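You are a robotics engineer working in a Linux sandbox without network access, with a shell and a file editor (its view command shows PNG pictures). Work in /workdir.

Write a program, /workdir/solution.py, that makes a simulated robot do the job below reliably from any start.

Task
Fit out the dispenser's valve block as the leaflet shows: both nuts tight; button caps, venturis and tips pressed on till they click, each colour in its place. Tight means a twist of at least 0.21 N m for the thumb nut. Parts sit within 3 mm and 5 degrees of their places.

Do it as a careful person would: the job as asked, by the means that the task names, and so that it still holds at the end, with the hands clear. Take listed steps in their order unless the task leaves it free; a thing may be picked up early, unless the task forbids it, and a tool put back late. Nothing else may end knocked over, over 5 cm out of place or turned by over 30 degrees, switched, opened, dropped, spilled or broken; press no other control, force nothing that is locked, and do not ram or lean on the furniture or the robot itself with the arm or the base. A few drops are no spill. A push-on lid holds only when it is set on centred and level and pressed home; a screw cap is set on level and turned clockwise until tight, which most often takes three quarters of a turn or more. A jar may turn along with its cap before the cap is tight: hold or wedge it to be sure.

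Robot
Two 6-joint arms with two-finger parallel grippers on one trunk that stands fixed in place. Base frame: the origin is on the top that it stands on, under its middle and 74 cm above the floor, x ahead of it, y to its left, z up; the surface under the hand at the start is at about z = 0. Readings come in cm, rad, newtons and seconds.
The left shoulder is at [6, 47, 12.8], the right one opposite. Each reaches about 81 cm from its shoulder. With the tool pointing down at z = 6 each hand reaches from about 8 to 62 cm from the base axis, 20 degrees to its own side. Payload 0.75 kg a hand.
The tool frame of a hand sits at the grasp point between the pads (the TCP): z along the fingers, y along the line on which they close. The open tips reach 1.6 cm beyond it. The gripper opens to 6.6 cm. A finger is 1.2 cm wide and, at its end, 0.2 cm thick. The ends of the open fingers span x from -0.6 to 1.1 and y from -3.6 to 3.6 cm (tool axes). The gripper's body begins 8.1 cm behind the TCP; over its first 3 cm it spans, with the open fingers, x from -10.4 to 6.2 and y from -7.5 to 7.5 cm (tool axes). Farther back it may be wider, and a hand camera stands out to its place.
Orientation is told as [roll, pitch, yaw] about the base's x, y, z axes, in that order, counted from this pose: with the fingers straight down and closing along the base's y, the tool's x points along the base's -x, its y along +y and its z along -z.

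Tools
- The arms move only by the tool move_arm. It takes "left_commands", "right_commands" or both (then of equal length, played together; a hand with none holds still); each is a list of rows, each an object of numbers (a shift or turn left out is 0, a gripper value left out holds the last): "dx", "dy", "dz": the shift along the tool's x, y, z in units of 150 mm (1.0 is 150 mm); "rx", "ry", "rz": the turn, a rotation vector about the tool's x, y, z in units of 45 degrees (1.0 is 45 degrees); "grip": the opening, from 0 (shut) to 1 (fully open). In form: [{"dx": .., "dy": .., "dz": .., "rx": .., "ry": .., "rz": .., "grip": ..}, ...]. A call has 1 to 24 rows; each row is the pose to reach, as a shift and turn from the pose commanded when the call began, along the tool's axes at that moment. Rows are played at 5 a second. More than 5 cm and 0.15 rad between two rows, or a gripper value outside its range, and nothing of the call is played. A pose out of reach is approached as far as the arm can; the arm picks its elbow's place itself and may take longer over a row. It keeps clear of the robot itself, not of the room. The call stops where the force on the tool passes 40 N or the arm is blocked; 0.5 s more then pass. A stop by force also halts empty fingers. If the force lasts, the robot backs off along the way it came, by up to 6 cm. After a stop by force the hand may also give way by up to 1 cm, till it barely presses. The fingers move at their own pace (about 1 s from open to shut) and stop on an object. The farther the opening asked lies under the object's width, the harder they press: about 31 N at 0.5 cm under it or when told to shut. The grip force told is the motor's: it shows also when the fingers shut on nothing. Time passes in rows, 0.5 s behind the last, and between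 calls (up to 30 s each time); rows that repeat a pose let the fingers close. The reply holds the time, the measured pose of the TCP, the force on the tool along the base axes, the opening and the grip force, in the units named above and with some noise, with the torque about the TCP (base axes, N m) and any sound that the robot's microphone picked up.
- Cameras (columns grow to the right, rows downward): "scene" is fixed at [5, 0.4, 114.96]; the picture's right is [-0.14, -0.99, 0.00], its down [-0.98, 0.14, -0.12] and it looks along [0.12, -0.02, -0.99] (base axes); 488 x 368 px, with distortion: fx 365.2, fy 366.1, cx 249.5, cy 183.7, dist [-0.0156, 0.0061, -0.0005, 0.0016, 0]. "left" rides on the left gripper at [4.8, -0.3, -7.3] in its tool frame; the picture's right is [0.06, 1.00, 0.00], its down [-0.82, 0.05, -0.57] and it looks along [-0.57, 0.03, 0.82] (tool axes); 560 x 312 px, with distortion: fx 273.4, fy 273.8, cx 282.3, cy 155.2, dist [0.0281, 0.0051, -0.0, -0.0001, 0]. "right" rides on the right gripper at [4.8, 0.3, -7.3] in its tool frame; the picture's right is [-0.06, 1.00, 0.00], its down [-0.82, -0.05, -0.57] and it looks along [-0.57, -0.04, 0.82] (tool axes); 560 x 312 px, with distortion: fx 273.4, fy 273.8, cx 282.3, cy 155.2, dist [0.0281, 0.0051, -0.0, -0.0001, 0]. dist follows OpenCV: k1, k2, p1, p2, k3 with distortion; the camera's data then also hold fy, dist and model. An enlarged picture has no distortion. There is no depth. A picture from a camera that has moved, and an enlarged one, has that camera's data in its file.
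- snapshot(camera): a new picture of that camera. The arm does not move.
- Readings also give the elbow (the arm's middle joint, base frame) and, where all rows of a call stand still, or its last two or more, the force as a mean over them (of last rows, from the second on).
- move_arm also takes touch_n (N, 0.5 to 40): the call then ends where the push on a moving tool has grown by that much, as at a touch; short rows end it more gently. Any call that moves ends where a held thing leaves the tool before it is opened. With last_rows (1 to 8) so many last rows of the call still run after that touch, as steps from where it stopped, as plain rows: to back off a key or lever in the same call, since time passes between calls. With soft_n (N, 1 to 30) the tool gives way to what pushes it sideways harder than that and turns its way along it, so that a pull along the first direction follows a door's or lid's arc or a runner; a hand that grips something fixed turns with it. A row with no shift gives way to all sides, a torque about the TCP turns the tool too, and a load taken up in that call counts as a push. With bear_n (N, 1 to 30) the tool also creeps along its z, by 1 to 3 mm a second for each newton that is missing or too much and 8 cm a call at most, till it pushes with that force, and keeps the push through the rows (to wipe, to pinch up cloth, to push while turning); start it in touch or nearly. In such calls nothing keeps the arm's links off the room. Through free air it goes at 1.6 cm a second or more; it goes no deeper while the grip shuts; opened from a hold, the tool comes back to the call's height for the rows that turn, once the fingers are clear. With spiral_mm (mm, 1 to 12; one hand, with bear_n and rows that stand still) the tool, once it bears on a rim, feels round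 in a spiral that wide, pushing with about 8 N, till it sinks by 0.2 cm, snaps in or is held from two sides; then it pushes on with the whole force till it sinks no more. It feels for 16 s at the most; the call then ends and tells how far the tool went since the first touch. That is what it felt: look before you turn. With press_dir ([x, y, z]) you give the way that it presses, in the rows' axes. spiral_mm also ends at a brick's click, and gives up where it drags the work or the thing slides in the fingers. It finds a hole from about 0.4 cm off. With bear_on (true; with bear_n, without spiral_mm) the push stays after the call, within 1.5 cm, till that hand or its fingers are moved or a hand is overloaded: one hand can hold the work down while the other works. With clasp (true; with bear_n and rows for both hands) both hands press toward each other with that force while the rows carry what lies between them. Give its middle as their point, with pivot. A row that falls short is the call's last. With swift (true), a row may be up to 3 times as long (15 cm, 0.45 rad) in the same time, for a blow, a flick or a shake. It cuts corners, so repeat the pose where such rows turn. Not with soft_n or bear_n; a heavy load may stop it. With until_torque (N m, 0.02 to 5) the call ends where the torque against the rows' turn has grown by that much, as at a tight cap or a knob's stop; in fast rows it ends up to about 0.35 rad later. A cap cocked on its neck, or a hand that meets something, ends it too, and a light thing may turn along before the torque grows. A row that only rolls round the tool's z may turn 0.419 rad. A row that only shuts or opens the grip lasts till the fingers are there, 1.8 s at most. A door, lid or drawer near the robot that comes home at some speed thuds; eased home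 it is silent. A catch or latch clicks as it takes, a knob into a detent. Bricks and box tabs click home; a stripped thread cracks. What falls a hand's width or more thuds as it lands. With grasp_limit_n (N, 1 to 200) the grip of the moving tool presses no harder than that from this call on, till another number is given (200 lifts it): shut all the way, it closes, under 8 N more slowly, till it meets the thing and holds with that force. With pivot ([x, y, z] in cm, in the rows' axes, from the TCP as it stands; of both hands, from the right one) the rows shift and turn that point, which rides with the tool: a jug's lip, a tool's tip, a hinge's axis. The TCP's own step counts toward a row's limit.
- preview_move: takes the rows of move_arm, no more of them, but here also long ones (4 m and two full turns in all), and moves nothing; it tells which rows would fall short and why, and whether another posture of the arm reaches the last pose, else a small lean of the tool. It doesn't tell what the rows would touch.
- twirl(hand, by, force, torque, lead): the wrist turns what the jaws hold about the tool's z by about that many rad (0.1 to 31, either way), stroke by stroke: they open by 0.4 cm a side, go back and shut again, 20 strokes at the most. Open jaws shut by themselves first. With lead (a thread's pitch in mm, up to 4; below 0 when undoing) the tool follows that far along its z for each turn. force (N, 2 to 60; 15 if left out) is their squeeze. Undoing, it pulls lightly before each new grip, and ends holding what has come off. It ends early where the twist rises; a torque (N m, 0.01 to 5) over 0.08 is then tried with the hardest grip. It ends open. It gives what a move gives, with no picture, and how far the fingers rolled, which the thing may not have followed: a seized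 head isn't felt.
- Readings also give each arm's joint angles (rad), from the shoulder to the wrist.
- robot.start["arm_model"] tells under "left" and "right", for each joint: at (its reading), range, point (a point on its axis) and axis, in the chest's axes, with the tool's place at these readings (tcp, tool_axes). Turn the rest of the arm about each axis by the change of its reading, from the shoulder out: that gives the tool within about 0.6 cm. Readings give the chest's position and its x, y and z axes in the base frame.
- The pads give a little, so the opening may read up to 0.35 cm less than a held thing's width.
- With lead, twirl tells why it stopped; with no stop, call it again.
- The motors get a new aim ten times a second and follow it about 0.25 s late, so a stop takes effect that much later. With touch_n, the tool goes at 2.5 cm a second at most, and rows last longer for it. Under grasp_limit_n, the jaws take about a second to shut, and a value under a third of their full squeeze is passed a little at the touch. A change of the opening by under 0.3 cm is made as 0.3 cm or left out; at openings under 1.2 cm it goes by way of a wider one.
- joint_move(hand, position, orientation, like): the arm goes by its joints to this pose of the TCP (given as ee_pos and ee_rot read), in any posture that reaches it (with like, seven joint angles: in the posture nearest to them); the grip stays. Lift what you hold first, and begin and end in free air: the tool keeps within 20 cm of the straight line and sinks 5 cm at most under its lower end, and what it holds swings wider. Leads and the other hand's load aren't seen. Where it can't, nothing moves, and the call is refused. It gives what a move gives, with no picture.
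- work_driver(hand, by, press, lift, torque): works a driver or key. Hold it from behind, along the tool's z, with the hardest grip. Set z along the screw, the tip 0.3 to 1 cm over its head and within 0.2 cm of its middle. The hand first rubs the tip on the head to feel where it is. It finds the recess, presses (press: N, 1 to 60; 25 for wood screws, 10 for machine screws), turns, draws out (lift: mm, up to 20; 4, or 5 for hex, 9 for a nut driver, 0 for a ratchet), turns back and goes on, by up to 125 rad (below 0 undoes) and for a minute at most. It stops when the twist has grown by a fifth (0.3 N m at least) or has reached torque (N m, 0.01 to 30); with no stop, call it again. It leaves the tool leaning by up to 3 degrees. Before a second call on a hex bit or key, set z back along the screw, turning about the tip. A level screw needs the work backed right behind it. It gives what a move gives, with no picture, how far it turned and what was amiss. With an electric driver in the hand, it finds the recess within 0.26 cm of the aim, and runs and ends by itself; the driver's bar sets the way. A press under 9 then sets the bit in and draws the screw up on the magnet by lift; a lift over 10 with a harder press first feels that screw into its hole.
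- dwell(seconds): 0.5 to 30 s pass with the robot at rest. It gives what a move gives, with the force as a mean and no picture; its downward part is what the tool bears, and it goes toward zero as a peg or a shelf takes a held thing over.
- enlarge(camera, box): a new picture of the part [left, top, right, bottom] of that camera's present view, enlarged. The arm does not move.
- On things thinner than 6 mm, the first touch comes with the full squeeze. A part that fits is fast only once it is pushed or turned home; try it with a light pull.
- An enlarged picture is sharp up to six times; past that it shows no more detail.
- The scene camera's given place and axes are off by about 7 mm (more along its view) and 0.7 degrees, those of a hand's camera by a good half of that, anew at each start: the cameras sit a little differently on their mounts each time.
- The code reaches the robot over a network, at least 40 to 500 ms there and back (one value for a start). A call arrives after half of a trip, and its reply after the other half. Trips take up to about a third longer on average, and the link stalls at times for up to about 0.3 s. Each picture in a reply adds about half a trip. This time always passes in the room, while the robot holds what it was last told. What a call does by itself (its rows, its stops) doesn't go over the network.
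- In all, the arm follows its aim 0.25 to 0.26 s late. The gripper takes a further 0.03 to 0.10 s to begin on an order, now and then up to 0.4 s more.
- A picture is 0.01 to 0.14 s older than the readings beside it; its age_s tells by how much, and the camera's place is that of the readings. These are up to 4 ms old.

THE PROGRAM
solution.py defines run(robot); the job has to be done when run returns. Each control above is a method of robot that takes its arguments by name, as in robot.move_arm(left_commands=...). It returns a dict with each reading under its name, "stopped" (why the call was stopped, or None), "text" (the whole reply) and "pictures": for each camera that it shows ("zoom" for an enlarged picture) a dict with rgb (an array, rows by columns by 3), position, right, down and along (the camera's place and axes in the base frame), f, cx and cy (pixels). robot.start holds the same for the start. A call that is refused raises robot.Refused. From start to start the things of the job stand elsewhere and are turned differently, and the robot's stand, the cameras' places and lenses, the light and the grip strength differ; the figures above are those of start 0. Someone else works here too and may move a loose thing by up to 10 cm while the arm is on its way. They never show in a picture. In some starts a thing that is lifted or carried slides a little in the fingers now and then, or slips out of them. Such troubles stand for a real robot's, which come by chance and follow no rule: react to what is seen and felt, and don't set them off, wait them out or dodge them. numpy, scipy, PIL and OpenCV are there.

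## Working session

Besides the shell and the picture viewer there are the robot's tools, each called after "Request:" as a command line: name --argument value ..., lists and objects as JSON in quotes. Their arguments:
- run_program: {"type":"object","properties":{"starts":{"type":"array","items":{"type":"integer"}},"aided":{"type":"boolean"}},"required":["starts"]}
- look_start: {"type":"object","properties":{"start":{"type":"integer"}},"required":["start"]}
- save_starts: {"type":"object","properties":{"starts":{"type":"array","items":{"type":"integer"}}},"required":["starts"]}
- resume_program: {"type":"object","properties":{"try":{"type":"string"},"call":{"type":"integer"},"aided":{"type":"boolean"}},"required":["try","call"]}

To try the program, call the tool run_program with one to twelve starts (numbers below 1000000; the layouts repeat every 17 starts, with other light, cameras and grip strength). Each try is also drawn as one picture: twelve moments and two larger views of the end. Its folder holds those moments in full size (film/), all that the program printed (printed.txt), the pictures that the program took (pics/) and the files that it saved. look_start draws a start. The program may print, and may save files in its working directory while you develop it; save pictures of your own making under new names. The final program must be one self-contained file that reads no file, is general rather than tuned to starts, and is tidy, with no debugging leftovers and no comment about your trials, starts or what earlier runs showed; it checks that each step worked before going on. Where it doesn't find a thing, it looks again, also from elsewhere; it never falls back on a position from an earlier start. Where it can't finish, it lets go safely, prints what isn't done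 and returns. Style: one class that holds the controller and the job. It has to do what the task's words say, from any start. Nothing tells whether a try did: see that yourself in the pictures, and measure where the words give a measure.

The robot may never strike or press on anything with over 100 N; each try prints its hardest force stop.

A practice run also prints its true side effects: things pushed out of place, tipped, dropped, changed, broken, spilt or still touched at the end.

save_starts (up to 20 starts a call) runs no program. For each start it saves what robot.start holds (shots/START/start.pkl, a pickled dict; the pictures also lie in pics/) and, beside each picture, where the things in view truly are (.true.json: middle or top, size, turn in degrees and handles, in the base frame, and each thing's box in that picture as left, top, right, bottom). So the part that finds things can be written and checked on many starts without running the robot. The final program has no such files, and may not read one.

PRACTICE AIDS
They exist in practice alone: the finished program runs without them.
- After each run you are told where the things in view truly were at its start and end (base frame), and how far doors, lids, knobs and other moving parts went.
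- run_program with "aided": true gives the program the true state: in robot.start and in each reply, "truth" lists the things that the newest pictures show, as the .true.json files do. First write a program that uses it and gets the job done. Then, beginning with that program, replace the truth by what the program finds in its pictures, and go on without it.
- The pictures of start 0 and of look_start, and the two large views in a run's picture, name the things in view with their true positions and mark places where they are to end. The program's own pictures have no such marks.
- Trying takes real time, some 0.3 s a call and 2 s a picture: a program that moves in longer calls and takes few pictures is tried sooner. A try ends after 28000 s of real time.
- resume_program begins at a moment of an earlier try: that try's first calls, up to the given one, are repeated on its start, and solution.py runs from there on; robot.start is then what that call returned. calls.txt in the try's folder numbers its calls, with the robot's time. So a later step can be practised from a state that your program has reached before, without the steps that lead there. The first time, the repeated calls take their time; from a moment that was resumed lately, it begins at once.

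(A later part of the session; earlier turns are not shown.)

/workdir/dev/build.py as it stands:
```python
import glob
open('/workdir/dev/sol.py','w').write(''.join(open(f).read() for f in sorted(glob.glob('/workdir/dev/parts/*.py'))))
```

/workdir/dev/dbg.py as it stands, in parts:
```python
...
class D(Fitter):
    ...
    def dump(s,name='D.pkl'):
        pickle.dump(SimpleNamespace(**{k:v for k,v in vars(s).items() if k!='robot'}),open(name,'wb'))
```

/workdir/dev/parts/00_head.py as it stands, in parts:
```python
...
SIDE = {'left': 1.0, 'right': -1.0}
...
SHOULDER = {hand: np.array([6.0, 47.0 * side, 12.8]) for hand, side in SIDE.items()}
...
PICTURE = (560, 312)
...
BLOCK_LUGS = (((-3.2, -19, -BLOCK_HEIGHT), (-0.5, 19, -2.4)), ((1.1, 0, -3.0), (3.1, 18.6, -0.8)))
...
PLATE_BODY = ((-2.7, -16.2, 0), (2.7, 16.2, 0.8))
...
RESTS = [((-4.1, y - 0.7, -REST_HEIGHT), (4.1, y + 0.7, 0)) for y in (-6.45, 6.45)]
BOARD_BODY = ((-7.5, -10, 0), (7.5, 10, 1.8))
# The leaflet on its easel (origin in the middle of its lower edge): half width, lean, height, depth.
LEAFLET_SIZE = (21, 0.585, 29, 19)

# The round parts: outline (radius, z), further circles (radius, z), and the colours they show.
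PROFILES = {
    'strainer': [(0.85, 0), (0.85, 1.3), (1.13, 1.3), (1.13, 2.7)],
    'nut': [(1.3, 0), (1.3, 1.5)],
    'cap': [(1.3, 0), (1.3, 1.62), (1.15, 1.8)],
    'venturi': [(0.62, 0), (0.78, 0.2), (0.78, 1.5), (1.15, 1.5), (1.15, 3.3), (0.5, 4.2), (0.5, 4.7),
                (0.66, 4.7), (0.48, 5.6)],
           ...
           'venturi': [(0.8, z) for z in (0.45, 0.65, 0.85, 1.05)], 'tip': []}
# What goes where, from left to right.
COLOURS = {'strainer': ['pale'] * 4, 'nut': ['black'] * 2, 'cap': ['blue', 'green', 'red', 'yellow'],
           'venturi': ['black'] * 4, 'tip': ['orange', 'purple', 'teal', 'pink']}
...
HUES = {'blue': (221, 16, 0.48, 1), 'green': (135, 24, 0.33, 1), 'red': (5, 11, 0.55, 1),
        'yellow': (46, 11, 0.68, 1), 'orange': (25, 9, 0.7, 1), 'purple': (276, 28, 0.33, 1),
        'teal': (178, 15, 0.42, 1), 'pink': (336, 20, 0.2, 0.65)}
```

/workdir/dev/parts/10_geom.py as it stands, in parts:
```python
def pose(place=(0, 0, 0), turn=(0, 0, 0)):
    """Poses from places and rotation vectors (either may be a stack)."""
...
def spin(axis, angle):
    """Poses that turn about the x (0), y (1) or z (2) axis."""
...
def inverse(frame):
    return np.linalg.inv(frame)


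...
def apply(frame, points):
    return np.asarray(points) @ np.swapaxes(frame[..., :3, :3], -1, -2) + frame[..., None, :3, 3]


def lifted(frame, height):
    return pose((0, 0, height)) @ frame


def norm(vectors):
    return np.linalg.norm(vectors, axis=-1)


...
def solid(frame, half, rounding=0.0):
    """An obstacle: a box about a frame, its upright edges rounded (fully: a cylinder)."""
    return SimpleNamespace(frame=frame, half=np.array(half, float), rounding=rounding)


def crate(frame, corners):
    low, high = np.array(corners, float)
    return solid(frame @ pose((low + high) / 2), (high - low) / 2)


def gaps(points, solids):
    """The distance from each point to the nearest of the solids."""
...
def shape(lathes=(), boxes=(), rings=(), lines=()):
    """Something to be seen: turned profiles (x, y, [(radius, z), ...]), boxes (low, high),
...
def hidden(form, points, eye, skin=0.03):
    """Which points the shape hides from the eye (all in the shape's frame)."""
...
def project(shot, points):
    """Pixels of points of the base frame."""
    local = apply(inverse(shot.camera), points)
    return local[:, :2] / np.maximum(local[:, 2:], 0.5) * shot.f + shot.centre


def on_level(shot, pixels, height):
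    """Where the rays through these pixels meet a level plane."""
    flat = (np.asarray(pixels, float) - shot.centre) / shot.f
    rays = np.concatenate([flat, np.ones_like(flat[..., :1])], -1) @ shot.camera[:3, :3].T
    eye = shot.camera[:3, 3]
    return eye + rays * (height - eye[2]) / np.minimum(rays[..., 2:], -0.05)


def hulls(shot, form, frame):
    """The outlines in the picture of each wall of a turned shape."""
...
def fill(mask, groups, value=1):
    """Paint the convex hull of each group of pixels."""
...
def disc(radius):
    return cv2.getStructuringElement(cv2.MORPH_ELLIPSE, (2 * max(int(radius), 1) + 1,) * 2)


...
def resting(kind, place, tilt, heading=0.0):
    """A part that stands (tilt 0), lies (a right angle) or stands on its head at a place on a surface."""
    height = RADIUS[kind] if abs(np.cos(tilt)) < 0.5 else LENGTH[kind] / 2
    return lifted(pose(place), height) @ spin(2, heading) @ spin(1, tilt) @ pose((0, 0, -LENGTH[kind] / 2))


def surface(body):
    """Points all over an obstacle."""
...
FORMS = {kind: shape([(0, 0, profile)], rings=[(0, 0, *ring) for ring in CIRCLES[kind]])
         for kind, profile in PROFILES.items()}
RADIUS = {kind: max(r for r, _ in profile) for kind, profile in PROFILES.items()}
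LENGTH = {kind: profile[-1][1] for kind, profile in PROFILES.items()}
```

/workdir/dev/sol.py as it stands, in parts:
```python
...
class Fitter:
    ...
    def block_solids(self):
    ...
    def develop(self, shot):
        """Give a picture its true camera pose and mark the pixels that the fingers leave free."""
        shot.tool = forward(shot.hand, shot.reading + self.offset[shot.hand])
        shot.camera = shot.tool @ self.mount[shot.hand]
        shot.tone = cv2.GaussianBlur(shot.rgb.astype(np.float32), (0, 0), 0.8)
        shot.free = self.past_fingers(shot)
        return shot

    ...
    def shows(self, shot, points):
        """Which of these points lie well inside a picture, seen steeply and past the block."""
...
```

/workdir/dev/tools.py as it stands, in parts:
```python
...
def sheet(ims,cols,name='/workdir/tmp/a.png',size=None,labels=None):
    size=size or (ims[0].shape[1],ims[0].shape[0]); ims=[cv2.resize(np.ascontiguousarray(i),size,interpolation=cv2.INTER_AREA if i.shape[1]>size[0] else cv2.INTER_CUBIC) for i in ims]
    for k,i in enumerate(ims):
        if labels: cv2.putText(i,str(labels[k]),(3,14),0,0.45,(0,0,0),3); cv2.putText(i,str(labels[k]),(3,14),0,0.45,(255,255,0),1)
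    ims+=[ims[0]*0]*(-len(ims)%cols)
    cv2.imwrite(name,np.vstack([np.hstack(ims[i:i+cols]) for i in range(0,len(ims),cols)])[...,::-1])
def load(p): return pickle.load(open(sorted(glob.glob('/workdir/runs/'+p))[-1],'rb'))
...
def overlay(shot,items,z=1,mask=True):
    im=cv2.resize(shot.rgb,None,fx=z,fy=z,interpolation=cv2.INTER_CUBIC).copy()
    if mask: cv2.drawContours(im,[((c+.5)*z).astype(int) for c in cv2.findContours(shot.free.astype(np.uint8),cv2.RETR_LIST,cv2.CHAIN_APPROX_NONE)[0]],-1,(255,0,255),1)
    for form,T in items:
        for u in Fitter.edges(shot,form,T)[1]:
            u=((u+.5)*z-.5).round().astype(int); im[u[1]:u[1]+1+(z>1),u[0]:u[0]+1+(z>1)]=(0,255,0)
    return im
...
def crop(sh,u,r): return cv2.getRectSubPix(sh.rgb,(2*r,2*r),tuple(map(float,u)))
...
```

View /workdir/tmp/a.png

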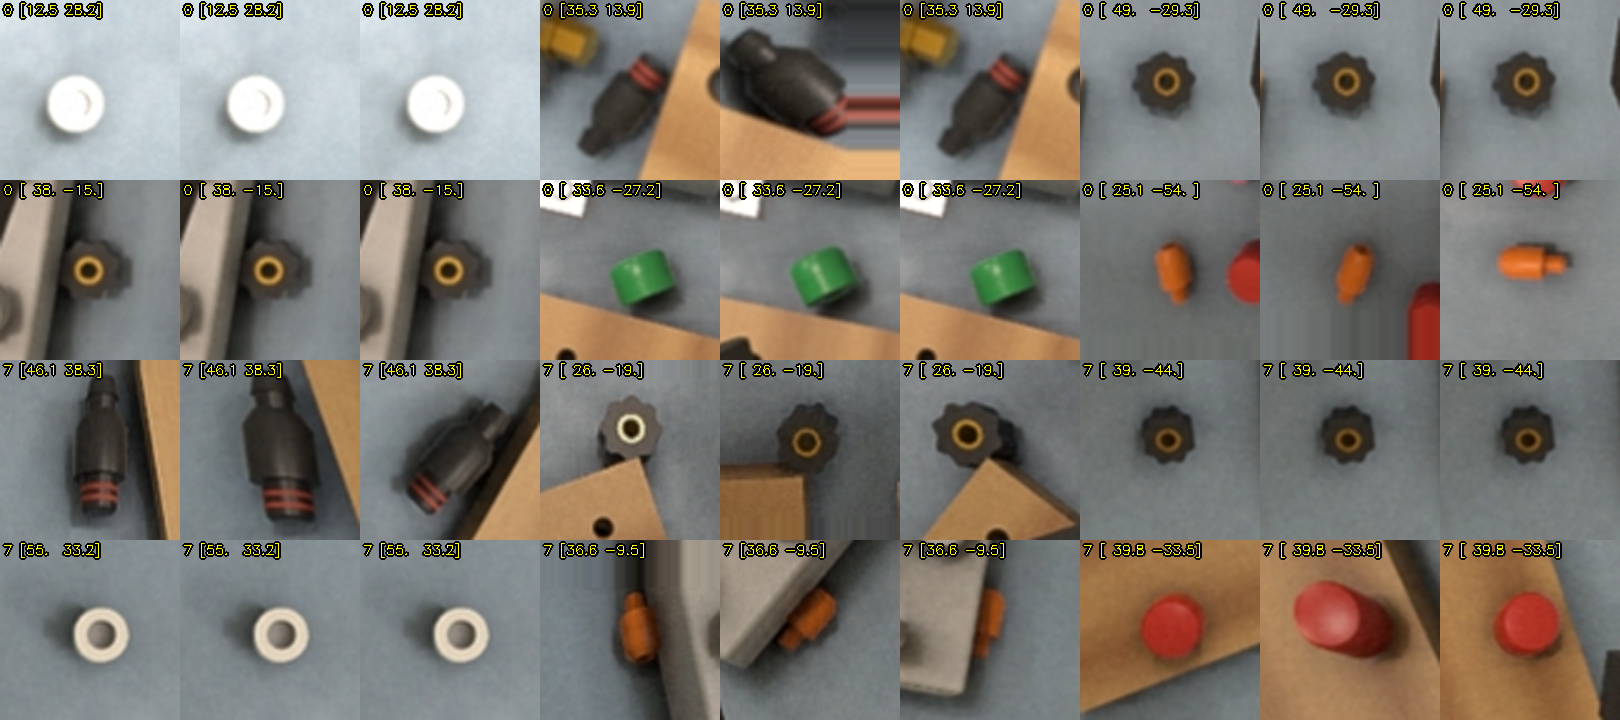

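```bash
cd /workdir && cat > dev/parts/40_find.py <<'E'
    # ---------------------------------------------------------------- finding the parts

    def balance(self, shot):
        """Take the block's top as grey, for this camera's colours."""
        spots = [(x, y, 0) for x in (-8, -5.3, -1.6, 4.4) for y in (-13, -6.6, 0, 6.6, 13)]
        column, row = cell_of(project(shot, apply(self.block, spots)))
        samples = shot.tone[row, column]
        self.greys[shot.hand] += list(samples[shot.free[row, column] & (samples.max(1) < 245)])

    @staticmethod
    def covered(shot, solids):
        """The pixels that these obstacles take up."""
        groups = []
        for body in solids:
            points = surface(body)
            groups.append(project(shot, points[apply(inverse(shot.camera), points)[:, 2] > 1]))
        return fill(np.zeros(PICTURE[::-1], np.uint8), groups) > 0

    def sort_pixels(self, shot):
        """Mark the pixels that look onto the table or a board, and those of each colour."""
        grey = np.median([sample / sample.mean() for sample in self.greys[shot.hand]], 0)
        hue, saturation, value = cv2.split(cv2.cvtColor(np.float32(shot.tone / grey), cv2.COLOR_RGB2HSV))
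        boards = [crate(frame, BOARD_BODY) for frame in self.boards]
        wood = self.covered(shot, [solid(lifted(body.frame, body.half[2]), body.half * (1, 1, 0))
                                   for body in boards])
        shot.open = shot.free & ~self.covered(shot, self.scenery())
        table = shot.open & ~self.covered(shot, boards)
        ratio = np.ones_like(shot.tone)
        for region in (table, shot.open & wood):
            if region.sum() > 50:
                usual = np.median(shot.tone[region], 0) + 1
                like = np.float32(region & (np.abs(np.log((shot.tone + 1) / usual)).max(2) < 0.35))
                window = (int(6 * shot.f / shot.camera[2, 3]),) * 2
                ground = ((cv2.blur(shot.tone * like[..., None], window) + 0.05 * usual)
                          / (cv2.blur(like, window)[..., None] + 0.05))
                ratio[region] = (shot.tone / ground)[region]
        warmth = np.clip(ratio[..., 0] / (ratio[..., 2] + 1e-3), 1, 1.3)
        shot.plain = table | shot.open & wood
        shot.masks = {colour: (np.abs((hue - centre + 180) % 360 - 180) < spread) & (saturation > least)
                      & (saturation <= most) & (value * saturation > 12)
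                      for colour, (centre, spread, least, most) in HUES.items()}
        shot.masks['pale'] = (ratio.max(2) > 1.2) & (saturation < 0.24) & (ratio.min(2) > 0.9)
        shot.masks['black'] = (np.where(wood, ratio[..., 0], ratio[..., 2] / warmth ** 1.5) < 0.5) & (
            value * saturation < 0.3 * value + 5)

    def evidence(self, shot, colour):
        """1 where a part of this colour shows, -1 where none does, 0 where none could."""
        if not hasattr(shot, 'masks'):
            self.sort_pixels(shot)
            shot.evidence = {}
        if colour not in shot.evidence:
            scale = shot.f / shot.camera[2, 3]
            mask = np.uint8(shot.masks[colour] & (shot.free if colour in HUES else shot.plain))
            mask = cv2.morphologyEx(mask, cv2.MORPH_OPEN, disc(0.08 * scale))
            if colour == 'black':
                mask |= cv2.dilate(mask, disc(0.9 * scale)) & shot.masks['red'] & shot.plain
            mask = cv2.morphologyEx(mask, cv2.MORPH_CLOSE, disc(0.2 * scale))
            for contour in cv2.findContours(mask, cv2.RETR_LIST, cv2.CHAIN_APPROX_SIMPLE)[0]:
                if cv2.contourArea(contour) < 9 * scale ** 2:
                    cv2.fillPoly(mask, [contour], 1)
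            shot.evidence[colour] = np.float32(np.where(mask, 1, -1.0 * shot.plain))
        return shot.evidence[colour]

    def match(self, shot, part, frame, reach):
        """Slide a part's silhouette over the evidence by up to `reach` pixels.  Gives its pose, how
        well the picture agrees with it (up to 1), and the share of it that could show."""
        groups = hulls(shot, FACES[part.kind], frame)
        size = np.ptp(groups.reshape(-1, 2), axis=0)
        if size.max() > 600:
            return frame, 0.0, 0.0
        border = 0.12 * size.min() + 2
        low = np.floor(groups.min((0, 1)) - border - 1).astype(int)
        width, height = (size + 2 * border + 4).astype(int)
        inside = fill(np.zeros((height, width), np.uint8), groups - low)
        around = cv2.dilate(inside, disc(border)) - inside
        move = np.float32([[1, 0, reach - low[0]], [0, 1, reach - low[1]]])
        patch = cv2.warpAffine(self.evidence(shot, part.colour), move, (width + 2 * reach, height + 2 * reach))
        gain = cv2.matchTemplate(patch, np.float32(inside) - 0.3 * np.float32(around), cv2.TM_CCORR)
        column, row = cv2.minMaxLoc(gain)[3]
        patch = patch[row:row + height, column:column + width]
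        hit, miss = ((patch == sign)[inside > 0].sum() for sign in (1, -1))
        spill, shown = (patch == 1)[around > 0].sum(), (hit + miss) / (inside.sum() + 1)
        centre = middle(part.kind, frame)
        pixel = project(shot, [centre])[0] + (column - reach, row - reach)
        frame = pose(on_level(shot, pixel, centre[2]) - centre) @ frame
        return frame, hit / (hit + miss + spill + 1) * self.marked(shot, part.kind, frame), shown

    @staticmethod
    def marked(shot, kind, frame):
        """1 if a venturi's red rings or a nut's brass bush show where they should, down to 0.5."""
        if kind not in MARKS:
            return 1.0
        angle = np.arange(16) * np.pi / 8
        points = np.vstack([np.c_[r * np.cos(angle), r * np.sin(angle), z + 0 * angle] for r, z in MARKS[kind]])
        points = points[~hidden(FORMS[kind], points, apply(inverse(frame), [shot.camera[:3, 3]])[0])]
        column, row = cell_of(project(shot, apply(frame, points)))
        red, _, blue = shot.tone[row, column][shot.free[row, column]].T
        return 0.5 + min(np.mean(red > 1.3 * blue + 8), 0.5) if len(red) > 3 else 0.75

    def support(self, place):
        """The height of what lies under a place."""
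        under = [gaps(np.r_[place[:2], 1], [crate(frame, BOARD_BODY)]) < 0 for frame in self.boards]
        return BOARD_BODY[1][2] * any(under)

    def explain(self, shot, part, pixel, reach):
        """The resting poses in which a part might explain a blob, each with its merit."""
        found = []
        for level in (0.0, BOARD_BODY[1][2]):
            place = on_level(shot, pixel, level + 1) - (0, 0, 1)
            if any(self.support(place + (dx, dy, 0)) == level for dx in (-1, 1) for dy in (-1, 1)):
                for tilt, likelihood in zip((0, np.pi / 2, np.pi), STANCES[part.kind]):
                    for heading in np.arange(24 if tilt == np.pi / 2 else 1) * np.pi / 12:
                        frame = resting(part.kind, place, tilt, heading)
                        frame, agreement, shown = self.match(shot, part, frame, reach)
                        if self.support(middle(part.kind, frame)) == level:
                            found.append((agreement * likelihood * shown ** 0.3, frame))
        return found

    def spot(self, shot, near=None, within=5.0):
        """The loose parts that a picture shows, if asked only those near a place."""
        found = []
        for colour in dict.fromkeys(sum(COLOURS.values(), [])):
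            _, _, stats, centres = cv2.connectedComponentsWithStats(np.uint8(self.evidence(shot, colour) > 0))
            for (*_, width, height, area), pixel in zip(stats[1:], centres[1:]):
                place = on_level(shot, pixel, 1.0)
                ray = place - shot.camera[:3, 3]
                scale = shot.f / (ray @ shot.camera[:3, 2])
                if (not 1.0 < area / scale ** 2 < 45 or norm(ray[:2]) > -1.6 * ray[2] or not self.on_bench(place)
                        or near is not None and norm((place - near)[:2]) > within):
                    continue
                reach = int(max(0.6 * scale, (max(width, height) - 4 * scale) / 2))
                parts = [Part(kind, colour) for kind in COLOURS if colour in COLOURS[kind]]
                for part in parts:
                    part.merit, part.frame = max(self.explain(shot, part, pixel, reach),
                                                 key=lambda item: item[0], default=(0, None))
                found.append(max(parts, key=lambda part: part.merit))
        return [part for part in found if part.merit > 0.55]

    def on_bench(self, place):
        x, y, _ = apply(inverse(self.block), [place])[0]
        return place[0] > -4 and x < BENCH[0] and abs(y) < BENCH[1]

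    def gather(self, shots):
        """The loose parts that these pictures agree on, the surest first."""
        found = [part for shot in shots for part in self.spot(shot)]
        for part in found:
            votes = np.array([self.match(shot, part, part.frame, 3)[1:] for shot in shots
                              if norm((shot.camera - part.frame)[:2, 3]) < 1.6 * shot.camera[2, 3]])
            part.merit = (votes[:, 0] @ votes[:, 1] ** 2 + 0.1 * part.merit) / (votes[:, 1] @ votes[:, 1] + 0.2)
        kept = []
        for part in sorted(found, key=lambda part: -part.merit):
            if part.merit > 0.45 and all(norm(part.middle - other.middle) > 1.5 for other in kept):
                kept.append(part)
        return kept

E
python - <<'E'
p='dev/parts/00_head.py'; s=open(p).read()
s=s.replace('''# What goes where''','''# Circles of another colour, and how likely each kind is to stand, to lie and to stand on its head.
MARKS = {'nut': [(0.48, 0), (0.48, 1.5)], 'venturi': [(0.82, 0.55), (0.82, 0.95)]}
STANCES = {'strainer': (1, 0.85, 0.85), 'nut': (1, 0.85, 0), 'cap': (1, 1, 0.98),
           'venturi': (0.85, 1, 0), 'tip': (0, 1, 0.8)}
# What goes where''')
s=s.replace('''LEAFLET_SIZE = (21, 0.585, 29, 19)
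''','''LEAFLET_SIZE = (21, 0.585, 29, 19)
# How far the bench runs behind the block and to its sides.
BENCH = (42, 61.5)
''')
s=s.replace("'orange': (25, 9, 0.7, 1)","'orange': (24, 10, 0.7, 1)")
open(p,'w').write(s)
p='dev/parts/10_geom.py'; s=open(p).read()
s=s.replace('''def on_level''','''def cell_of(pixels):
    """Columns and rows of the picture for these pixels."""
    return np.clip(np.round(pixels), 0, np.subtract(PICTURE, 1)).astype(int).T


def on_level''')
s=s.replace('''RADIUS = {''','''FACES = {**FORMS, 'strainer': shape([(0, 0, PROFILES['strainer'][2:])])}
RADIUS = {''')
s+='''class Part:
    def __init__(self, kind, colour):
        self.kind, self.colour, self.frame, self.merit = kind, colour, None, 0.0

    @property
    def middle(self):
        return middle(self.kind, self.frame)


'''
open(p,'w').write(s)
E
tail -20 dev/parts/10_geom.py; python dev/build.py; cat > tmp/d1.py <<'E'
import sys; sys.path.insert(0,'/workdir/dev')
from tools import *
class T(Fitter):
    def scenery(s):
        L=s.out['lf']
        return ([crate(s.block,c) for c in BLOCK_LUGS]+s.block_solids()+[crate(s.out['pl'],c) for c in (PLATE_BODY,*RESTS)]+[solid(pose(),(5.5,5.5,10),5.5)]
          +[solid(pose((*SHOULDER[h][:2],0)),(10.8,10.8,2),9) for h in SIDE]+[solid(L@spin(1,0.53)@pose((0.1,0,16.5)),(0.3,21.3,16.8))])
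def get(st):
    s=T.__new__(T); s.__dict__.update(vars(pickle.load(open(f'/workdir/tmp/S{st}.pkl','rb')))); s.greys={h:[] for h in SIDE}; s.boards=[s.out['bl'],s.out['br']]
    for sh in s.shots:
        s.develop(sh)
        if sh.tag=='cal': s.balance(sh)
    return s
if __name__=='__main__':
  for st in map(int,sys.argv[1:]):
    s=get(st); t0=time.time(); F=s.gather([sh for sh in s.shots if sh.tag=='survey'])
    tr={}
    for sh in s.shots:
        if sh.tag=='survey':
            for t in sh.truth: tr[(t['name'],*np.round(t['centre'][:2]))]=t
    tr=[t for t in tr.values() if 'plate' not in t['name']]
    print('start',st,round(time.time()-t0,1),'s',len(F))
    used=set(); out=[]
    for t in sorted(tr,key=lambda t:t['name']):
        m=[k for k,p in enumerate(F) if norm(p.middle[:2]-t['centre'][:2])<2.0]; used|=set(m)
        out.append(t['name'].split()[-1][:3]+str(t['tilt'])+'='+' '.join(f"{F[k].kind[0]}{F[k].colour[:2]}{np.degrees(np.arccos(F[k].frame[2,2])):.0f}:{F[k].merit:.2f}" for k in m)+('' if m else str(t['centre'])))
    print('  ',' '.join(out))
    print('  extra',' | '.join(f"{p.kind} {p.colour} {np.round(p.middle)} {p.merit:.2f}" for k,p in enumerate(F) if k not in used))
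E
python tmp/d1.py 0 2 3 6 7 8 11 15
```

```text
PLATE = shape(boxes=[PLATE_BODY], rings=[(*hole, PLATE_BODY[1][2]) for hole in PLATE_HOLES])
BOARD = shape(boxes=[BOARD_BODY])
LEAFLET = shape(lines=[((0, -LEAFLET_SIZE[0], 0), (0, LEAFLET_SIZE[0], 0))]
                + [((0, y, 0), (8 * LEAFLET_SIZE[1], y, 8)) for y in (-LEAFLET_SIZE[0], LEAFLET_SIZE[0])])
FORMS = {kind: shape([(0, 0, profile)], rings=[(0, 0, *ring) for ring in CIRCLES[kind]])
         for kind, profile in PROFILES.items()}
FACES = {**FORMS, 'strainer': shape([(0, 0, PROFILES['strainer'][2:])])}
RADIUS = {kind: max(r for r, _ in profile) for kind, profile in PROFILES.items()}
LENGTH = {kind: profile[-1][1] for kind, profile in PROFILES.items()}


class Part:
    def __init__(self, kind, colour):
        self.kind, self.colour, self.frame, self.merit = kind, colour, None, 0.0

    @property
    def middle(self):
        return middle(self.kind, self.frame)


start 0 9.0 s 28
   cap0=cbl90:0.71 cbl90:0.60 cap89=cgr90:0.82 cap0=cre90:0.70 str0=spa0:0.81 str0=spa0:0.71 str0=spa0:0.83 str0=spa0:0.86 tip90=tor90:0.58 tip90=tpu90:0.80 tip90=tte90:0.81 tip90=tpi90:0.90 ven90=vbl90:0.76 ven90=vbl90:0.65 ven90=vbl90:0.78 ven90=vbl90:0.74
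  extra nut black [ 49. -29.   1.] 0.78 | cap yellow [32. -7.  1.] 0.70 | nut black [ 38. -15.   1.] 0.69 | cap yellow [34. 11.  1.] 0.68 | cap yellow [30. -5.  1.] 0.68 | cap yellow [ 53. -36.   1.] 0.68 | cap yellow [ 31. -14.   1.] 0.62 | tip pink [62.  9.  1.] 0.61 | cap yellow [30. -2.  1.] 0.54 | cap yellow [33. -3.  1.] 0.54 | venturi black [ 38. -17.   1.] 0.53 | tip purple [62.  6.  1.] 0.46
start 2 13.3 s 34
   cap0=cbl90:0.79 cap0=cgr0:0.85 cap180=cre90:0.65 str0=spa0:0.79 str0=spa0:0.77 str0=spa0:0.80 str0=spa0:0.71 tip90=tor90:0.59 tip90=tpu90:0.84 tip90=tte90:0.84 tip90=tpi90:0.89 ven90=vbl90:0.75 ven90=vbl90:0.67 ven90=vbl90:0.74 ven90=vbl90:0.80
  extra cap yellow [33. 21.  1.] 0.84 | nut black [39. -2.  1.] 0.82 | cap yellow [33. 15.  1.] 0.76 | cap yellow [32. -8.  1.] 0.72 | cap yellow [33.  7.  1.] 0.71 | cap yellow [32.  8.  1.] 0.71 | cap yellow [ 42. -42.   1.] 0.71 | cap yellow [29. -1.  1.] 0.70 | cap yellow [33.  9.  1.] 0.69 | cap yellow [32. 16.  1.] 0.69 | nut black [38.  5.  1.] 0.68 | venturi black [58. 22.  1.] 0.68 | cap yellow [33. 17.  1.] 0.65 | cap yellow [33. -1.  1.] 0.64 | venturi black [ 62. -19.   1.] 0.61 | cap yellow [30.  8.  1.] 0.60 | tip purple [64. 16.  1.] 0.54 | tip teal [65. 20.  1.] 0.52 | cap yellow [29.  6.  1.] 0.46
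start 3 11.8 s 32
   cap0=cbl90:0.78 cap0=cgr90:0.83 cap0=cre90:0.75 cap0=cye90:0.68 str0=spa0:0.79 spa90:0.50 str0=spa0:0.73 str0=cye90:0.75 str0=spa0:0.75 spa90:0.52 tip90=tor90:0.54 tip90=tpu90:0.84 tip90=tte90:0.83 tip90=tpi90:0.84 ven90=vbl90:0.72 ven90=vbl90:0.72 ven90=vbl90:0.76 ven90=vbl90:0.66
  extra cap yellow [ 31. -14.   1.] 0.75 | cap yellow [ 33. -14.   1.] 0.74 | cap yellow [ 33. -19.   1.] 0.72 | cap yellow [ 28. -14.   1.] 0.70 | cap yellow [32. -7.  1.] 0.69 | cap yellow [33.  4.  1.] 0.68 | venturi black [ 62. -26.   1.] 0.67 | venturi black [ 59. -26.   1.] 0.65 | cap yellow [ 34. -12.   1.] 0.64 | cap yellow [31.  0.  1.] 0.63 | nut black [ 34. -40.   3.] 0.61 | nut black [ 33. -30.   3.] 0.61 | cap yellow [30. -1.  1.] 0.55 | cap yellow [32. -3.  1.] 0.55
start 6 14.1 s 34
   cap0=cbl90:0.75 cap0=cgr90:0.83 cap0=cre90:0.66 str0=spa0:0.66 str0=spa0:0.74 str0=spa0:0.85 str0=spa0:0.73 tip90=[20.6, -42.1, 0.7] tip90=tpu90:0.81 tip90=tte90:0.82 tip90=tpi90:0.87 ven90=vbl90:0.71 ven90=vbl90:0.67 ven90=vbl90:0.62 ven90=vbl90:0.69
  extra nut black [ 37. -22.   1.] 0.83 | nut black [ 22. -37.   1.] 0.80 | cap yellow [ 28. -13.   1.] 0.74 | cap yellow [28. -4.  1.] 0.73 | cap yellow [25.  6.  1.] 0.73 | cap yellow [27. -2.  1.] 0.73 | cap yellow [28.  1.  1.] 0.73 | cap yellow [28.  9.  1.] 0.71 | cap yellow [23.  1.  1.] 0.66 | cap yellow [ 32. -27.   3.] 0.65 | cap yellow [ 28. -10.   1.] 0.64 | cap yellow [26.  5.  1.] 0.64 | venturi black [ 59. -22.   1.] 0.64 | cap yellow [26. -8.  1.] 0.61 | cap yellow [23.  9.  1.] 0.58 | venturi black [56. 18.  1.] 0.58 | cap yellow [24. -4.  1.] 0.56 | cap yellow [24.  7.  1.] 0.54 | nut black [ 61. -63.   1.] 0.51 | tip teal [57. 12.  1.] 0.50
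start 7 13.2 s 40
   cap0=cbl90:0.78 cap90=cgr90:0.82 cap0=cre0:0.83 cap0=cye90:0.66 str0=spa0:0.82 str0=spa0:0.79 str0=spa0:0.64 str0=spa0:0.83 tip90=tor90:0.78 tip90=tpu90:0.84 tip90=tte90:0.85 tip90=tpi90:0.83 ven90=vbl90:0.70 ven90=vbl90:0.69 ven90=vbl90:0.75 ven90=vbl90:0.68
  extra cap yellow [32. 21.  1.] 0.85 | nut black [ 39. -44.   1.] 0.81 | cap yellow [32. -0.  1.] 0.75 | cap yellow [28. -8.  1.] 0.75 | cap yellow [33. 13.  1.] 0.75 | cap yellow [31. -4.  1.] 0.73 | cap yellow [32.  6.  1.] 0.71 | cap yellow [33. 16.  1.] 0.71 | cap yellow [33. -7.  1.] 0.70 | cap yellow [30. -3.  1.] 0.69 | cap yellow [32. 12.  1.] 0.69 | venturi black [ 61. -16.   1.] 0.67 | cap yellow [28. -1.  1.] 0.66 | cap yellow [33. 10.  1.] 0.63 | venturi black [ 69. -59.   1.] 0.62 | cap yellow [29. -5.  1.] 0.62 | nut black [ 26. -19.   1.] 0.62 | cap yellow [31.  8.  1.] 0.56 | tip pink [22. -1.  1.] 0.55 | venturi black [60. 24.  1.] 0.55 | cap yellow [29.  6.  1.] 0.53 | cap yellow [28. 14.  1.] 0.47 | tip purple [63. 16.  1.] 0.46 | tip teal [62. 19.  1.] 0.46
start 8 9.4 s 34
   cap0=cbl90:0.67 cap0=cgr0:0.86 cap0=cre90:0.72 cap0=cye90:0.79 str0=spa0:0.76 str0=spa0:0.78 spa90:0.64 spa90:0.60 str0=spa0:0.74 str0=spa0:0.80 spa90:0.47 tip90=tor90:0.64 tip90=tpu90:0.83 tip90=tte90:0.80 tip90=tpi90:0.84 ven90=vbl90:0.67 ven90=vbl90:0.74 ven90=vbl90:0.75 ven90=vbl90:0.75
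  extra nut black [ 39. -48.   1.] 0.80 | cap yellow [23. 11.  1.] 0.80 | nut black [ 21. -52.   1.] 0.80 | cap yellow [21. -6.  1.] 0.76 | cap yellow [23. -8.  1.] 0.74 | cap yellow [ 23. -18.   1.] 0.74 | cap yellow [21.  1.  1.] 0.71 | cap yellow [22. 10.  1.] 0.71 | cap yellow [22. -2.  1.] 0.69 | venturi black [ -2. -64.   1.] 0.65 | cap yellow [ 23. -16.   1.] 0.65 | cap yellow [ 23. -10.   1.] 0.63 | cap yellow [22.  3.  1.] 0.56 | cap yellow [20. -2.  1.] 0.51 | venturi black [28. -3.  1.] 0.48
start 11 9.1 s 32
   cap0=cbl90:0.77 cap90=cgr90:0.78 cap0=cre90:0.75 cap0=cye90:0.71 str0=spa0:0.78 spa90:0.49 str0=spa0:0.87 str0=spa0:0.78 str0=spa0:0.81 tip90=tor90:0.66 tip90=tpu90:0.79 tip90=tte90:0.82 tip90=tpi90:0.84 ven90=vbl90:0.67 ven90=vbl90:0.69 ven90=vbl90:0.68 ven90=vbl90:0.79
  extra nut black [ 46. -32.   1.] 0.82 | nut black [ 35. -25.   1.] 0.77 | cap yellow [ 30. -15.   1.] 0.76 | cap yellow [33. 11.  1.] 0.73 | cap yellow [29. -5.  1.] 0.72 | cap yellow [33. -4.  1.] 0.72 | cap yellow [31. -7.  1.] 0.71 | cap yellow [33.  3.  1.] 0.70 | cap yellow [33. -3.  1.] 0.67 | tip pink [23. -8.  1.] 0.67 | cap yellow [28.  5.  1.] 0.63 | cap yellow [31. -1.  1.] 0.57 | cap yellow [29. -2.  1.] 0.56 | venturi black [ 35. -15.   1.] 0.47 | tip purple [61.  7.  1.] 0.46
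start 15 10.1 s 25
   cap0=cbl90:0.70 cap180=cgr0:0.87 cap0=cre0:0.81 cap0=cye90:0.73 str0=spa0:0.76 str0=spa0:0.77 str0=spa0:0.78 str0=spa0:0.77 tip90=tor90:0.54 tip90=tpu90:0.82 tip90=tte90:0.83 tip90=tpi90:0.86 ven90=vbl90:0.65 ven90=vbl90:0.74 ven90=vbl90:0.72 ven90=vbl90:0.67
  extra cap yellow [33. 15.  1.] 0.84 | nut black [ 39. -20.   1.] 0.84 | nut black [ 33. -49.   1.] 0.79 | cap yellow [32.  5.  1.] 0.70 | cap yellow [32.  7.  1.] 0.69 | cap yellow [29. -7.  1.] 0.68 | tip pink [22. -2.  1.] 0.59 | cap yellow [29.  4.  1.] 0.56 | cap yellow [32.  0.  1.] 0.56
```

```bash
cd /workdir && sed -i 's/(shot.free if colour in HUES else shot.plain)/(shot.open if colour in HUES else shot.plain)/' dev/parts/40_find.py && python dev/build.py && cat > tmp/q.py <<'E'
import sys; sys.path.insert(0,'/workdir/tmp')
from d1 import *
ims=[];lab=[]
for st,pts in ((0,[('cap','blue',(29.2,-43.4,2.7)),('cap','red',(29.2,-52.3,.9)),('tip','orange',(25.1,-54,.8)),('venturi','black',(52.6,19.2,1.2))]),(6,[('tip','orange',(20.6,-42.1,.7)),('venturi','black',(59,-22,1))]),(3,[('cap','yellow',None),('venturi','black',(62,-26,1))]),(7,[('cap','yellow',(25.6,-40.6,.9)),('venturi','black',(12.6,21.3,1.2)),('cap','blue',(46.1,-19.7,.9)),('nut','black',(26,-19,.8))])):
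    s=get(st)
    for kind,col,c in pts:
        if c is None: c=[t['centre'] for sh in s.shots for t in sh.truth if 'cap' in t['name']][-1]
        c=np.array(c,float); L=[sh for sh in s.shots if sh.tag in('survey',) and s.shows(sh,c[None])[0]]
        L=(L*3)[:3]
        for sh in L:
            e=s.evidence(sh,col); im=sh.rgb.copy(); u=project(sh,c[None])[0].round()
            big=cv2.resize(crop(sh,u,30),(180,180),interpolation=cv2.INTER_CUBIC); E=cv2.resize(cv2.getRectSubPix(e,(60,60),tuple(u)),(180,180))
            cv2.drawContours(big,cv2.findContours(np.uint8(E>0.2),1,1)[0],-1,(0,255,0),1); cv2.drawContours(big,cv2.findContours(np.uint8(abs(E)<0.05),1,1)[0],-1,(255,0,255),1)
            ims.append(big); h=cv2.cvtColor(np.float32(sh.tone/np.median([x/x.mean() for x in s.greys[sh.hand]],0)),cv2.COLOR_RGB2HSV)[int(min(u[1],311)),int(min(u[0],559))]; lab.append(f'{st} {h[0]:.0f} {h[1]:.2f} {h[2]:.0f}')
sheet(ims,9,size=(180,180),labels=lab)
E
python tmp/q.py
```

```text
(no output)
```

View /workdir/tmp/a.png

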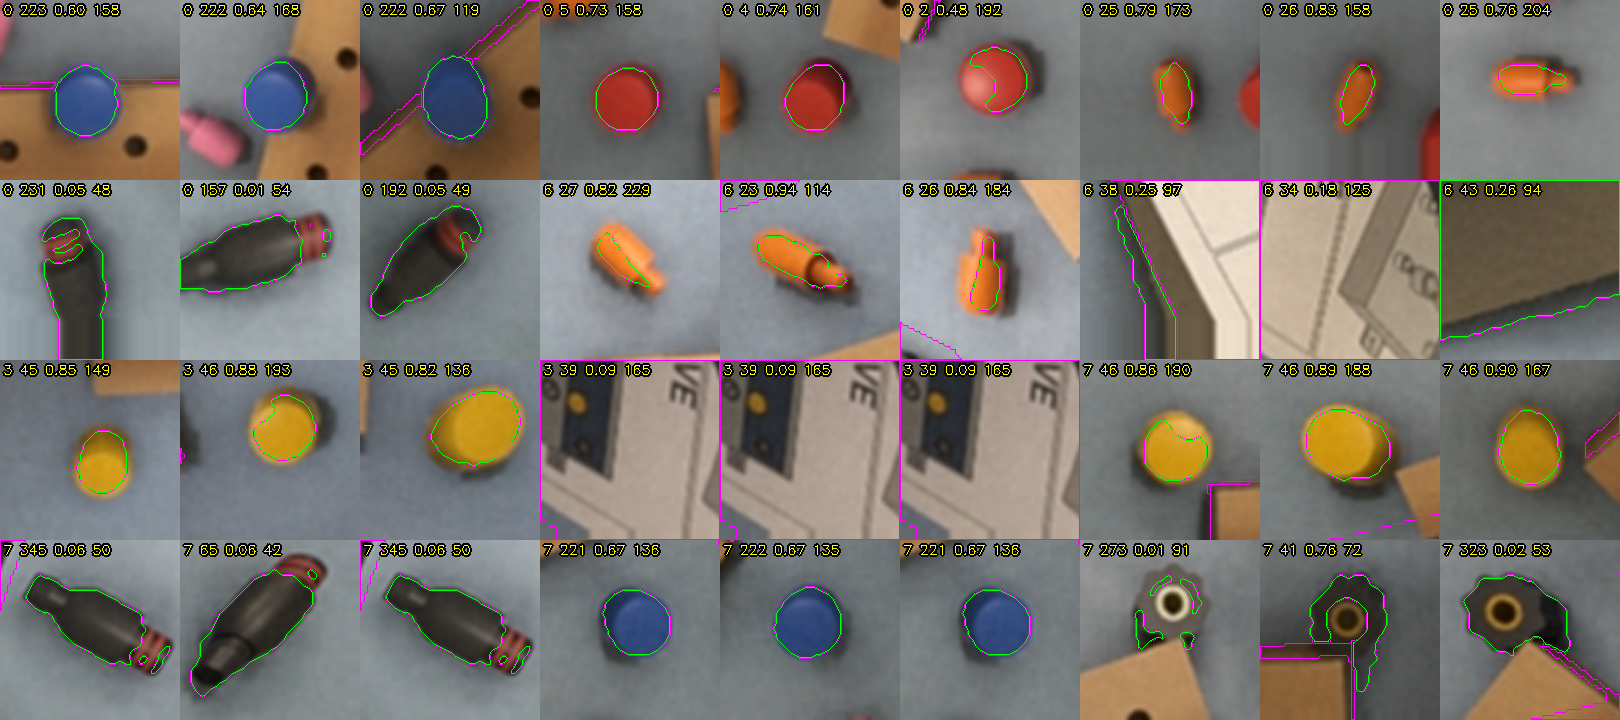

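```bash
cd /workdir && python - <<'E'
p='dev/parts/40_find.py'; s=open(p).read()
s=s.replace('''            points = surface(body)
''','''            points = np.maximum(surface(body), (-np.inf, -np.inf, 0))
''')
a=s.index("        shot.masks = {colour"); b=s.index("        shot.masks['pale']")
s=s[:a]+'''        shot.masks, scale = {}, shot.f / shot.camera[2, 3]
        near_wood = cv2.dilate(np.uint8(self.covered(shot, boards)), disc(0.35 * scale)) > 0
        for colour, (centre, spread, least, most) in HUES.items():
            off = np.abs((hue - centre + 180) % 360 - 180)
            core = (off < spread) & (saturation > least) & (saturation <= most) & (value * saturation > 12)
            rim = (off < spread + 5) & (saturation > (0.4 if colour == 'blue' else 0.6 * least))
            rim &= ~(near_wood & (np.abs(hue - 32) < 14)) & (value * saturation > 10)
            core = cv2.morphologyEx(np.uint8(core), cv2.MORPH_OPEN, disc(0.12 * scale))
            shot.masks[colour] = (core | cv2.dilate(core, disc(0.5 * scale)) & rim) > 0
        shot.masks['rings'] = (np.abs((hue + 180) % 360 - 183) < 16) & (saturation > 0.2)
'''+s[b:]
s=s.replace("mask |= cv2.dilate(mask, disc(0.9 * scale)) & shot.masks['red'] & shot.plain","mask |= cv2.dilate(mask, disc(1.1 * scale)) & shot.masks['rings'] & shot.plain")
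open(p,'w').write(s)
p='tmp/d1.py'; s=open(p).read()
s=s.replace("solid(L@spin(1,0.53)@pose((0.1,0,16.5)),(0.3,21.3,16.8))","crate(L@spin(1,0.53),((-0.2,-21.4,0),(16.5,21.4,33.5)))")
open(p,'w').write(s)
E
python dev/build.py; python tmp/d1.py 0 2 3 6 7 8 11 15
```

```text
start 0 9.6 s 20
   cap0=cbl90:0.64 cap89=cgr90:0.88 cap0=cre0:0.82 str0=spa0:0.81 str0=spa0:0.71 str0=spa0:0.83 str0=spa0:0.86 tip90=tor90:0.84 tip90=tpu90:0.85 tip90=tte90:0.86 tip90=tpi90:0.90 ven90=vbl90:0.81 ven90=vbl90:0.78 ven90=vbl90:0.85 ven90=vbl90:0.80
  extra cap yellow [ 54. -37.   1.] 0.84 | nut black [ 49. -29.   1.] 0.78 | nut black [ 38. -15.   1.] 0.69 | venturi black [ 74. -29.   1.] 0.67 | venturi black [ 38. -17.   1.] 0.52
start 2 12.2 s 20
   cap0=cbl0:0.84 cap0=cgr0:0.91 cap180=cre90:0.70 str0=spa0:0.79 str0=spa0:0.77 str0=spa0:0.80 spa90:0.51 str0=spa0:0.71 tip90=tor90:0.85 tip90=tpu90:0.89 tip90=tte90:0.83 tip90=tpi90:0.89 ven90=vbl90:0.81 nbl0:0.55 ven90=vbl90:0.79 ven90=vbl90:0.88 ven90=vbl90:0.87
  extra cap yellow [ 42. -42.   1.] 0.84 | nut black [39. -2.  1.] 0.81 | nut black [37.  5.  1.] 0.68
start 3 9.7 s 19
   cap0=cbl0:0.83 cap0=cgr0:0.90 cap0=cre0:0.84 cap0=cye90:0.84 str0=spa0:0.79 spa90:0.50 str0=spa0:0.72 str0=[33.6, 13.2, 1.4] str0=spa0:0.75 spa90:0.53 tip90=tor90:0.79 tip90=tpu90:0.85 tip90=tte90:0.84 tip90=tpi90:0.87 ven90=vbl90:0.81 ven90=vbl90:0.81 ven90=vbl90:0.84 ven90=vbl90:0.80
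  extra nut black [ 34. -40.   3.] 0.61 | nut black [ 33. -30.   3.] 0.61
start 6 10.4 s 21
   cap0=cbl0:0.84 cap0=cgr0:0.87 cap0=cre90:0.83 str0=spa0:0.77 str0=spa0:0.74 str0=spa0:0.85 str0=spa0:0.73 tip90=tor90:0.79 tip90=tpu90:0.85 tip90=tte90:0.84 tip90=tpi90:0.87 ven90=vbl90:0.78 ven90=vbl90:0.75 ven90=vbl90:0.72 ven90=vbl90:0.75 nbl0:0.49
  extra nut black [ 37. -22.   1.] 0.83 | nut black [ 22. -37.   1.] 0.80 | cap yellow [ 32. -27.   3.] 0.76 | nut black [32. 20.  1.] 0.60 | nut black [ 61. -63.   1.] 0.51
start 7 11.2 s 20
   cap0=cbl0:0.87 cap90=cgr90:0.89 cap0=cre0:0.92 cap0=cye0:0.84 str0=spa0:0.82 str0=spa0:0.82 str0=spa0:0.64 str0=spa0:0.82 tip90=tor90:0.86 tip90=tpu90:0.90 tip90=tte90:0.85 tip90=tpi90:0.83 ven90=vbl90:0.75 ven90=vbl90:0.75 ven90=vbl90:0.81 ven90=vbl90:0.76 nbl0:0.47
  extra nut black [ 39. -44.   1.] 0.81 | venturi black [ 69. -59.   1.] 0.62 | nut black [ 26. -19.   1.] 0.62
start 8 8.9 s 23
   cap0=cbl90:0.75 cap0=cgr0:0.90 cap0=cre90:0.84 cap0=cye90:0.84 str0=spa0:0.75 str0=spa0:0.78 spa90:0.64 spa90:0.60 str0=spa0:0.74 str0=spa0:0.80 spa90:0.47 tip90=tor90:0.80 tip90=tpu90:0.89 tip90=tte90:0.83 tip90=tpi90:0.84 ven90=vbl90:0.77 ven90=vbl90:0.82 ven90=vbl90:0.81 ven90=vbl90:0.82
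  extra nut black [ 39. -48.   1.] 0.80 | nut black [ 21. -52.   1.] 0.80 | venturi black [ -2. -64.   1.] 0.65 | venturi black [28. -3.  1.] 0.48
start 11 8.9 s 21
   cap0=cbl0:0.86 cap90=cgr90:0.84 cap0=cre0:0.85 cap0=cye0:0.83 str0=spa0:0.78 spa90:0.50 str0=spa0:0.87 str0=spa0:0.81 str0=spa0:0.81 tip90=tor90:0.86 tip90=tpu90:0.85 tip90=tte90:0.76 tip90=tpi90:0.86 ven90=vbl90:0.75 ven90=vbl90:0.77 ven90=vbl90:0.80 nbl0:0.45 ven90=vbl90:0.84
  extra nut black [ 46. -32.   1.] 0.82 | nut black [ 35. -25.   1.] 0.77 | venturi black [ 35. -15.   1.] 0.48
start 15 10.6 s 19
   cap0=cbl90:0.83 cap180=cgr0:0.88 cap0=cre0:0.91 cap0=cye90:0.73 str0=spa0:0.76 str0=spa0:0.77 str0=spa0:0.81 spa90:0.59 str0=spa0:0.77 tip90=tor90:0.84 tip90=tpu90:0.88 tip90=tte90:0.87 tip90=tpi90:0.87 ven90=vbl90:0.71 ven90=vbl90:0.84 ven90=vbl90:0.77 ven90=vbl90:0.72
  extra nut black [ 39. -20.   1.] 0.84 | nut black [ 33. -49.   1.] 0.79
```

```bash
cd /workdir && cat > tmp/q.py <<'E'
import sys; sys.path.insert(0,'/workdir/tmp')
from d1 import *
items={}
for st in (0,2,3,6,7,11,15):
    s=get(st); G={}
    for sh in s.shots:
        if isinstance(sh.tag,tuple) and sh.f>400: G.setdefault((sh.tag[0],tuple(sh.tag[1])),[]).append(sh)
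    full={}
    for sh in s.shots:
        if isinstance(sh.tag,tuple) and sh.f<400: full.setdefault((sh.tag[0],tuple(sh.tag[1])),[]).append(sh)
    for (name,c),shots in G.items():
        kind=name.split()[-1]; c=np.array(c)
        P=[p for p in s.spot(full[(name,tuple(c))][0],c,2.5) if p.kind==kind]
        if not P: print(st,name,c,'none'); continue
        p=max(P,key=lambda p:p.merit); t=[t for sh in s.shots for t in sh.truth if t['name']==name and np.allclose(t['centre'],c,atol=.3)][0]
        fr=p.frame; 
        if kind=='cap' and t['tilt']!=90 and t['tilt']!=89: fr=resting(kind,(*p.middle[:2],c[2]-.9),np.radians(t['tilt']))
        f=s.fit(shots,FORMS[kind],fr,(.5,.5,.3,.05,.05,.2),axes=pose(middle(kind,fr)),scales=(8,6,4,3,2,1.5))
        print(st,kind,p.colour,t['tilt'],f'{p.frame[2,2]:.0f} {p.merit:.2f} {f.score:.2f}',end=' | ')
        items.setdefault(kind,[]).append([[SimpleNamespace(**{k:v for k,v in vars(sh).items() if k not in('truth',)}) for sh in shots],f.frame,()])
pickle.dump(items,open('tmp/items.pkl','wb'))
ims=[]
for kind,L in items.items():
    for shots,fr,_ in L[:40:7][:3]:
        for sh in (shots*2)[:2]:
            im=overlay(sh,[(FORMS[kind],fr)],2); u=project(sh,[middle(kind,fr)])[0]*2; r=int(2*sh.f/norm((sh.camera-fr)[:3,3])*(LENGTH[kind]/2+.7 if kind!='cap' else 2))
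            ims.append(cv2.getRectSubPix(im,(2*r,2*r),tuple(u)))
sheet(ims,6,size=(280,280))
E
python tmp/q.py | cut -c1-3000
```

```text
0 tip orange 90 0 0.90 0.88 | 0 cap red 0 1 0.93 0.77 | 0 tip pink 90 0 0.92 0.82 | 0 button cap [ 29.2 -43.4   2.7] none
0 tip purple 90 0 0.87 0.81 | 0 cap green 89 0 0.92 0.52 | 0 tip teal 90 0 0.88 0.82 | 0 strainer pale 0 1 0.94 0.61 | 0 strainer pale 0 1 0.95 0.71 | 0 venturi black 90 0 0.85 0.70 | 0 strainer pale 0 1 0.96 0.63 | 0 venturi black 90 0 0.85 0.56 | 0 strainer pale 0 1 0.95 0.75 | 0 venturi black 90 0 0.89 0.65 | 0 venturi black 90 0 0.87 0.68 | 2 cap green 0 1 0.97 0.67 | 2 tip orange 90 0 0.93 0.84 | 2 cap red 180 1 0.95 0.67 | 2 tip purple 90 0 0.92 0.82 | 2 tip pink 90 0 0.95 0.84 | 2 cap blue 0 1 0.96 0.84 | 2 strainer pale 0 1 0.94 0.75 | 2 strainer pale 0 1 0.96 0.82 | 2 strainer pale 0 1 0.95 0.83 | 2 venturi black 90 0 0.89 0.77 | 2 venturi black 90 0 0.81 0.68 | 2 venturi black 90 0 0.82 0.66 | 2 venturi black 90 0 0.86 0.71 | 2 strainer pale 0 1 0.96 0.65 | 3 cap red 0 1 0.92 0.83 | 3 cap green 0 1 0.97 0.75 | 3 tip teal 90 0 0.90 0.82 | 3 cap yellow 0 1 0.91 0.79 | 3 cap blue 0 1 0.94 0.81 | 3 tip orange 90 0 0.92 0.85 | 3 tip pink 90 0 0.91 0.82 | 3 tip purple 90 0 0.88 0.82 | 3 venturi black 90 0 0.92 0.67 | 3 strainer pale 0 1 0.96 0.70 | 3 strainer pale 0 1 0.98 0.67 | 3 venturi black 90 0 0.80 0.67 | 6 cap blue 0 1 0.96 0.69 | 6 cap green 0 1 0.96 0.73 | 6 tip orange 90 0 0.93 0.84 | 7 cap green 90 0 0.93 0.66 | 7 cap yellow 0 1 0.95 0.81 | 7 cap red 0 1 0.97 0.90 | 7 tip teal 90 0 0.89 0.85 | 7 tip pink 90 0 0.86 0.73 | 7 cap blue 0 1 0.98 0.78 | 7 tip purple 90 0 0.91 0.81 | 7 tip orange 90 0 0.91 0.72 | 7 venturi black 90 0 0.89 0.72 | 7 strainer pale 0 1 0.96 0.84 | 7 venturi black 90 0 0.85 0.69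 | 7 strainer pale 0 1 0.96 0.71 | 7 strainer pale 0 1 0.94 0.89 | 7 venturi black 90 0 0.74 0.54 | 7 venturi black 90 0 0.89 0.70 | 7 strainer pale 0 1 0.96 0.73 | 11 cap green 90 0 0.93 0.35 | 11 cap blue 0 1 0.96 0.82 | 11 tip pink 90 0 0.94 0.86 | 11 tip purple 90 0 0.87 0.75 | 11 tip teal 90 0 0.90 0.86 | 11 cap yellow 0 1 0.92 0.83 | 11 cap red 0 1 0.91 0.68 | 11 tip orange 90 0 0.87 0.74 | 11 venturi black 90 0 0.85 0.66 | 11 venturi black 90 0 0.88 0.65 | 11 venturi black 90 0 0.72 0.63 | 11 strainer pale 0 1 0.92 0.80 | 11 venturi black 90 0 0.90 0.71 | 11 strainer pale 0 1 0.70 0.83 | 11 strainer pale 0 1 0.95 0.58 | 11 strainer pale 0 1 0.95 0.69 | 15 tip orange 90 0 0.91 0.86 | 15 tip pink 90 0 0.87 0.78 | 15 cap red 0 1 0.97 0.76 | 15 tip teal 90 0 0.89 0.78 | 15 cap yellow 0 1 0.78 0.87 | 15 tip purple 90 0 0.88 0.83 | 15 cap green 180 -1 0.90 0.73 | 15 cap blue 0 1 0.97 0.57 | 15 venturi black 90 0 0.88 0.65 | 15 venturi black 90 0 0.83 0.47 | 15 strainer pale 0 1 0.97 0.84 | 15 strainer pale 0 1 0.95 0.68 | 15 venturi black 90 0 0.77 0.55 | 15 venturi black 90 0 0.80 0.67 | 15 strainer pale 0 1 0.97 0.83 | 15 strainer pale 0 1 0.98 0.73 | 
```

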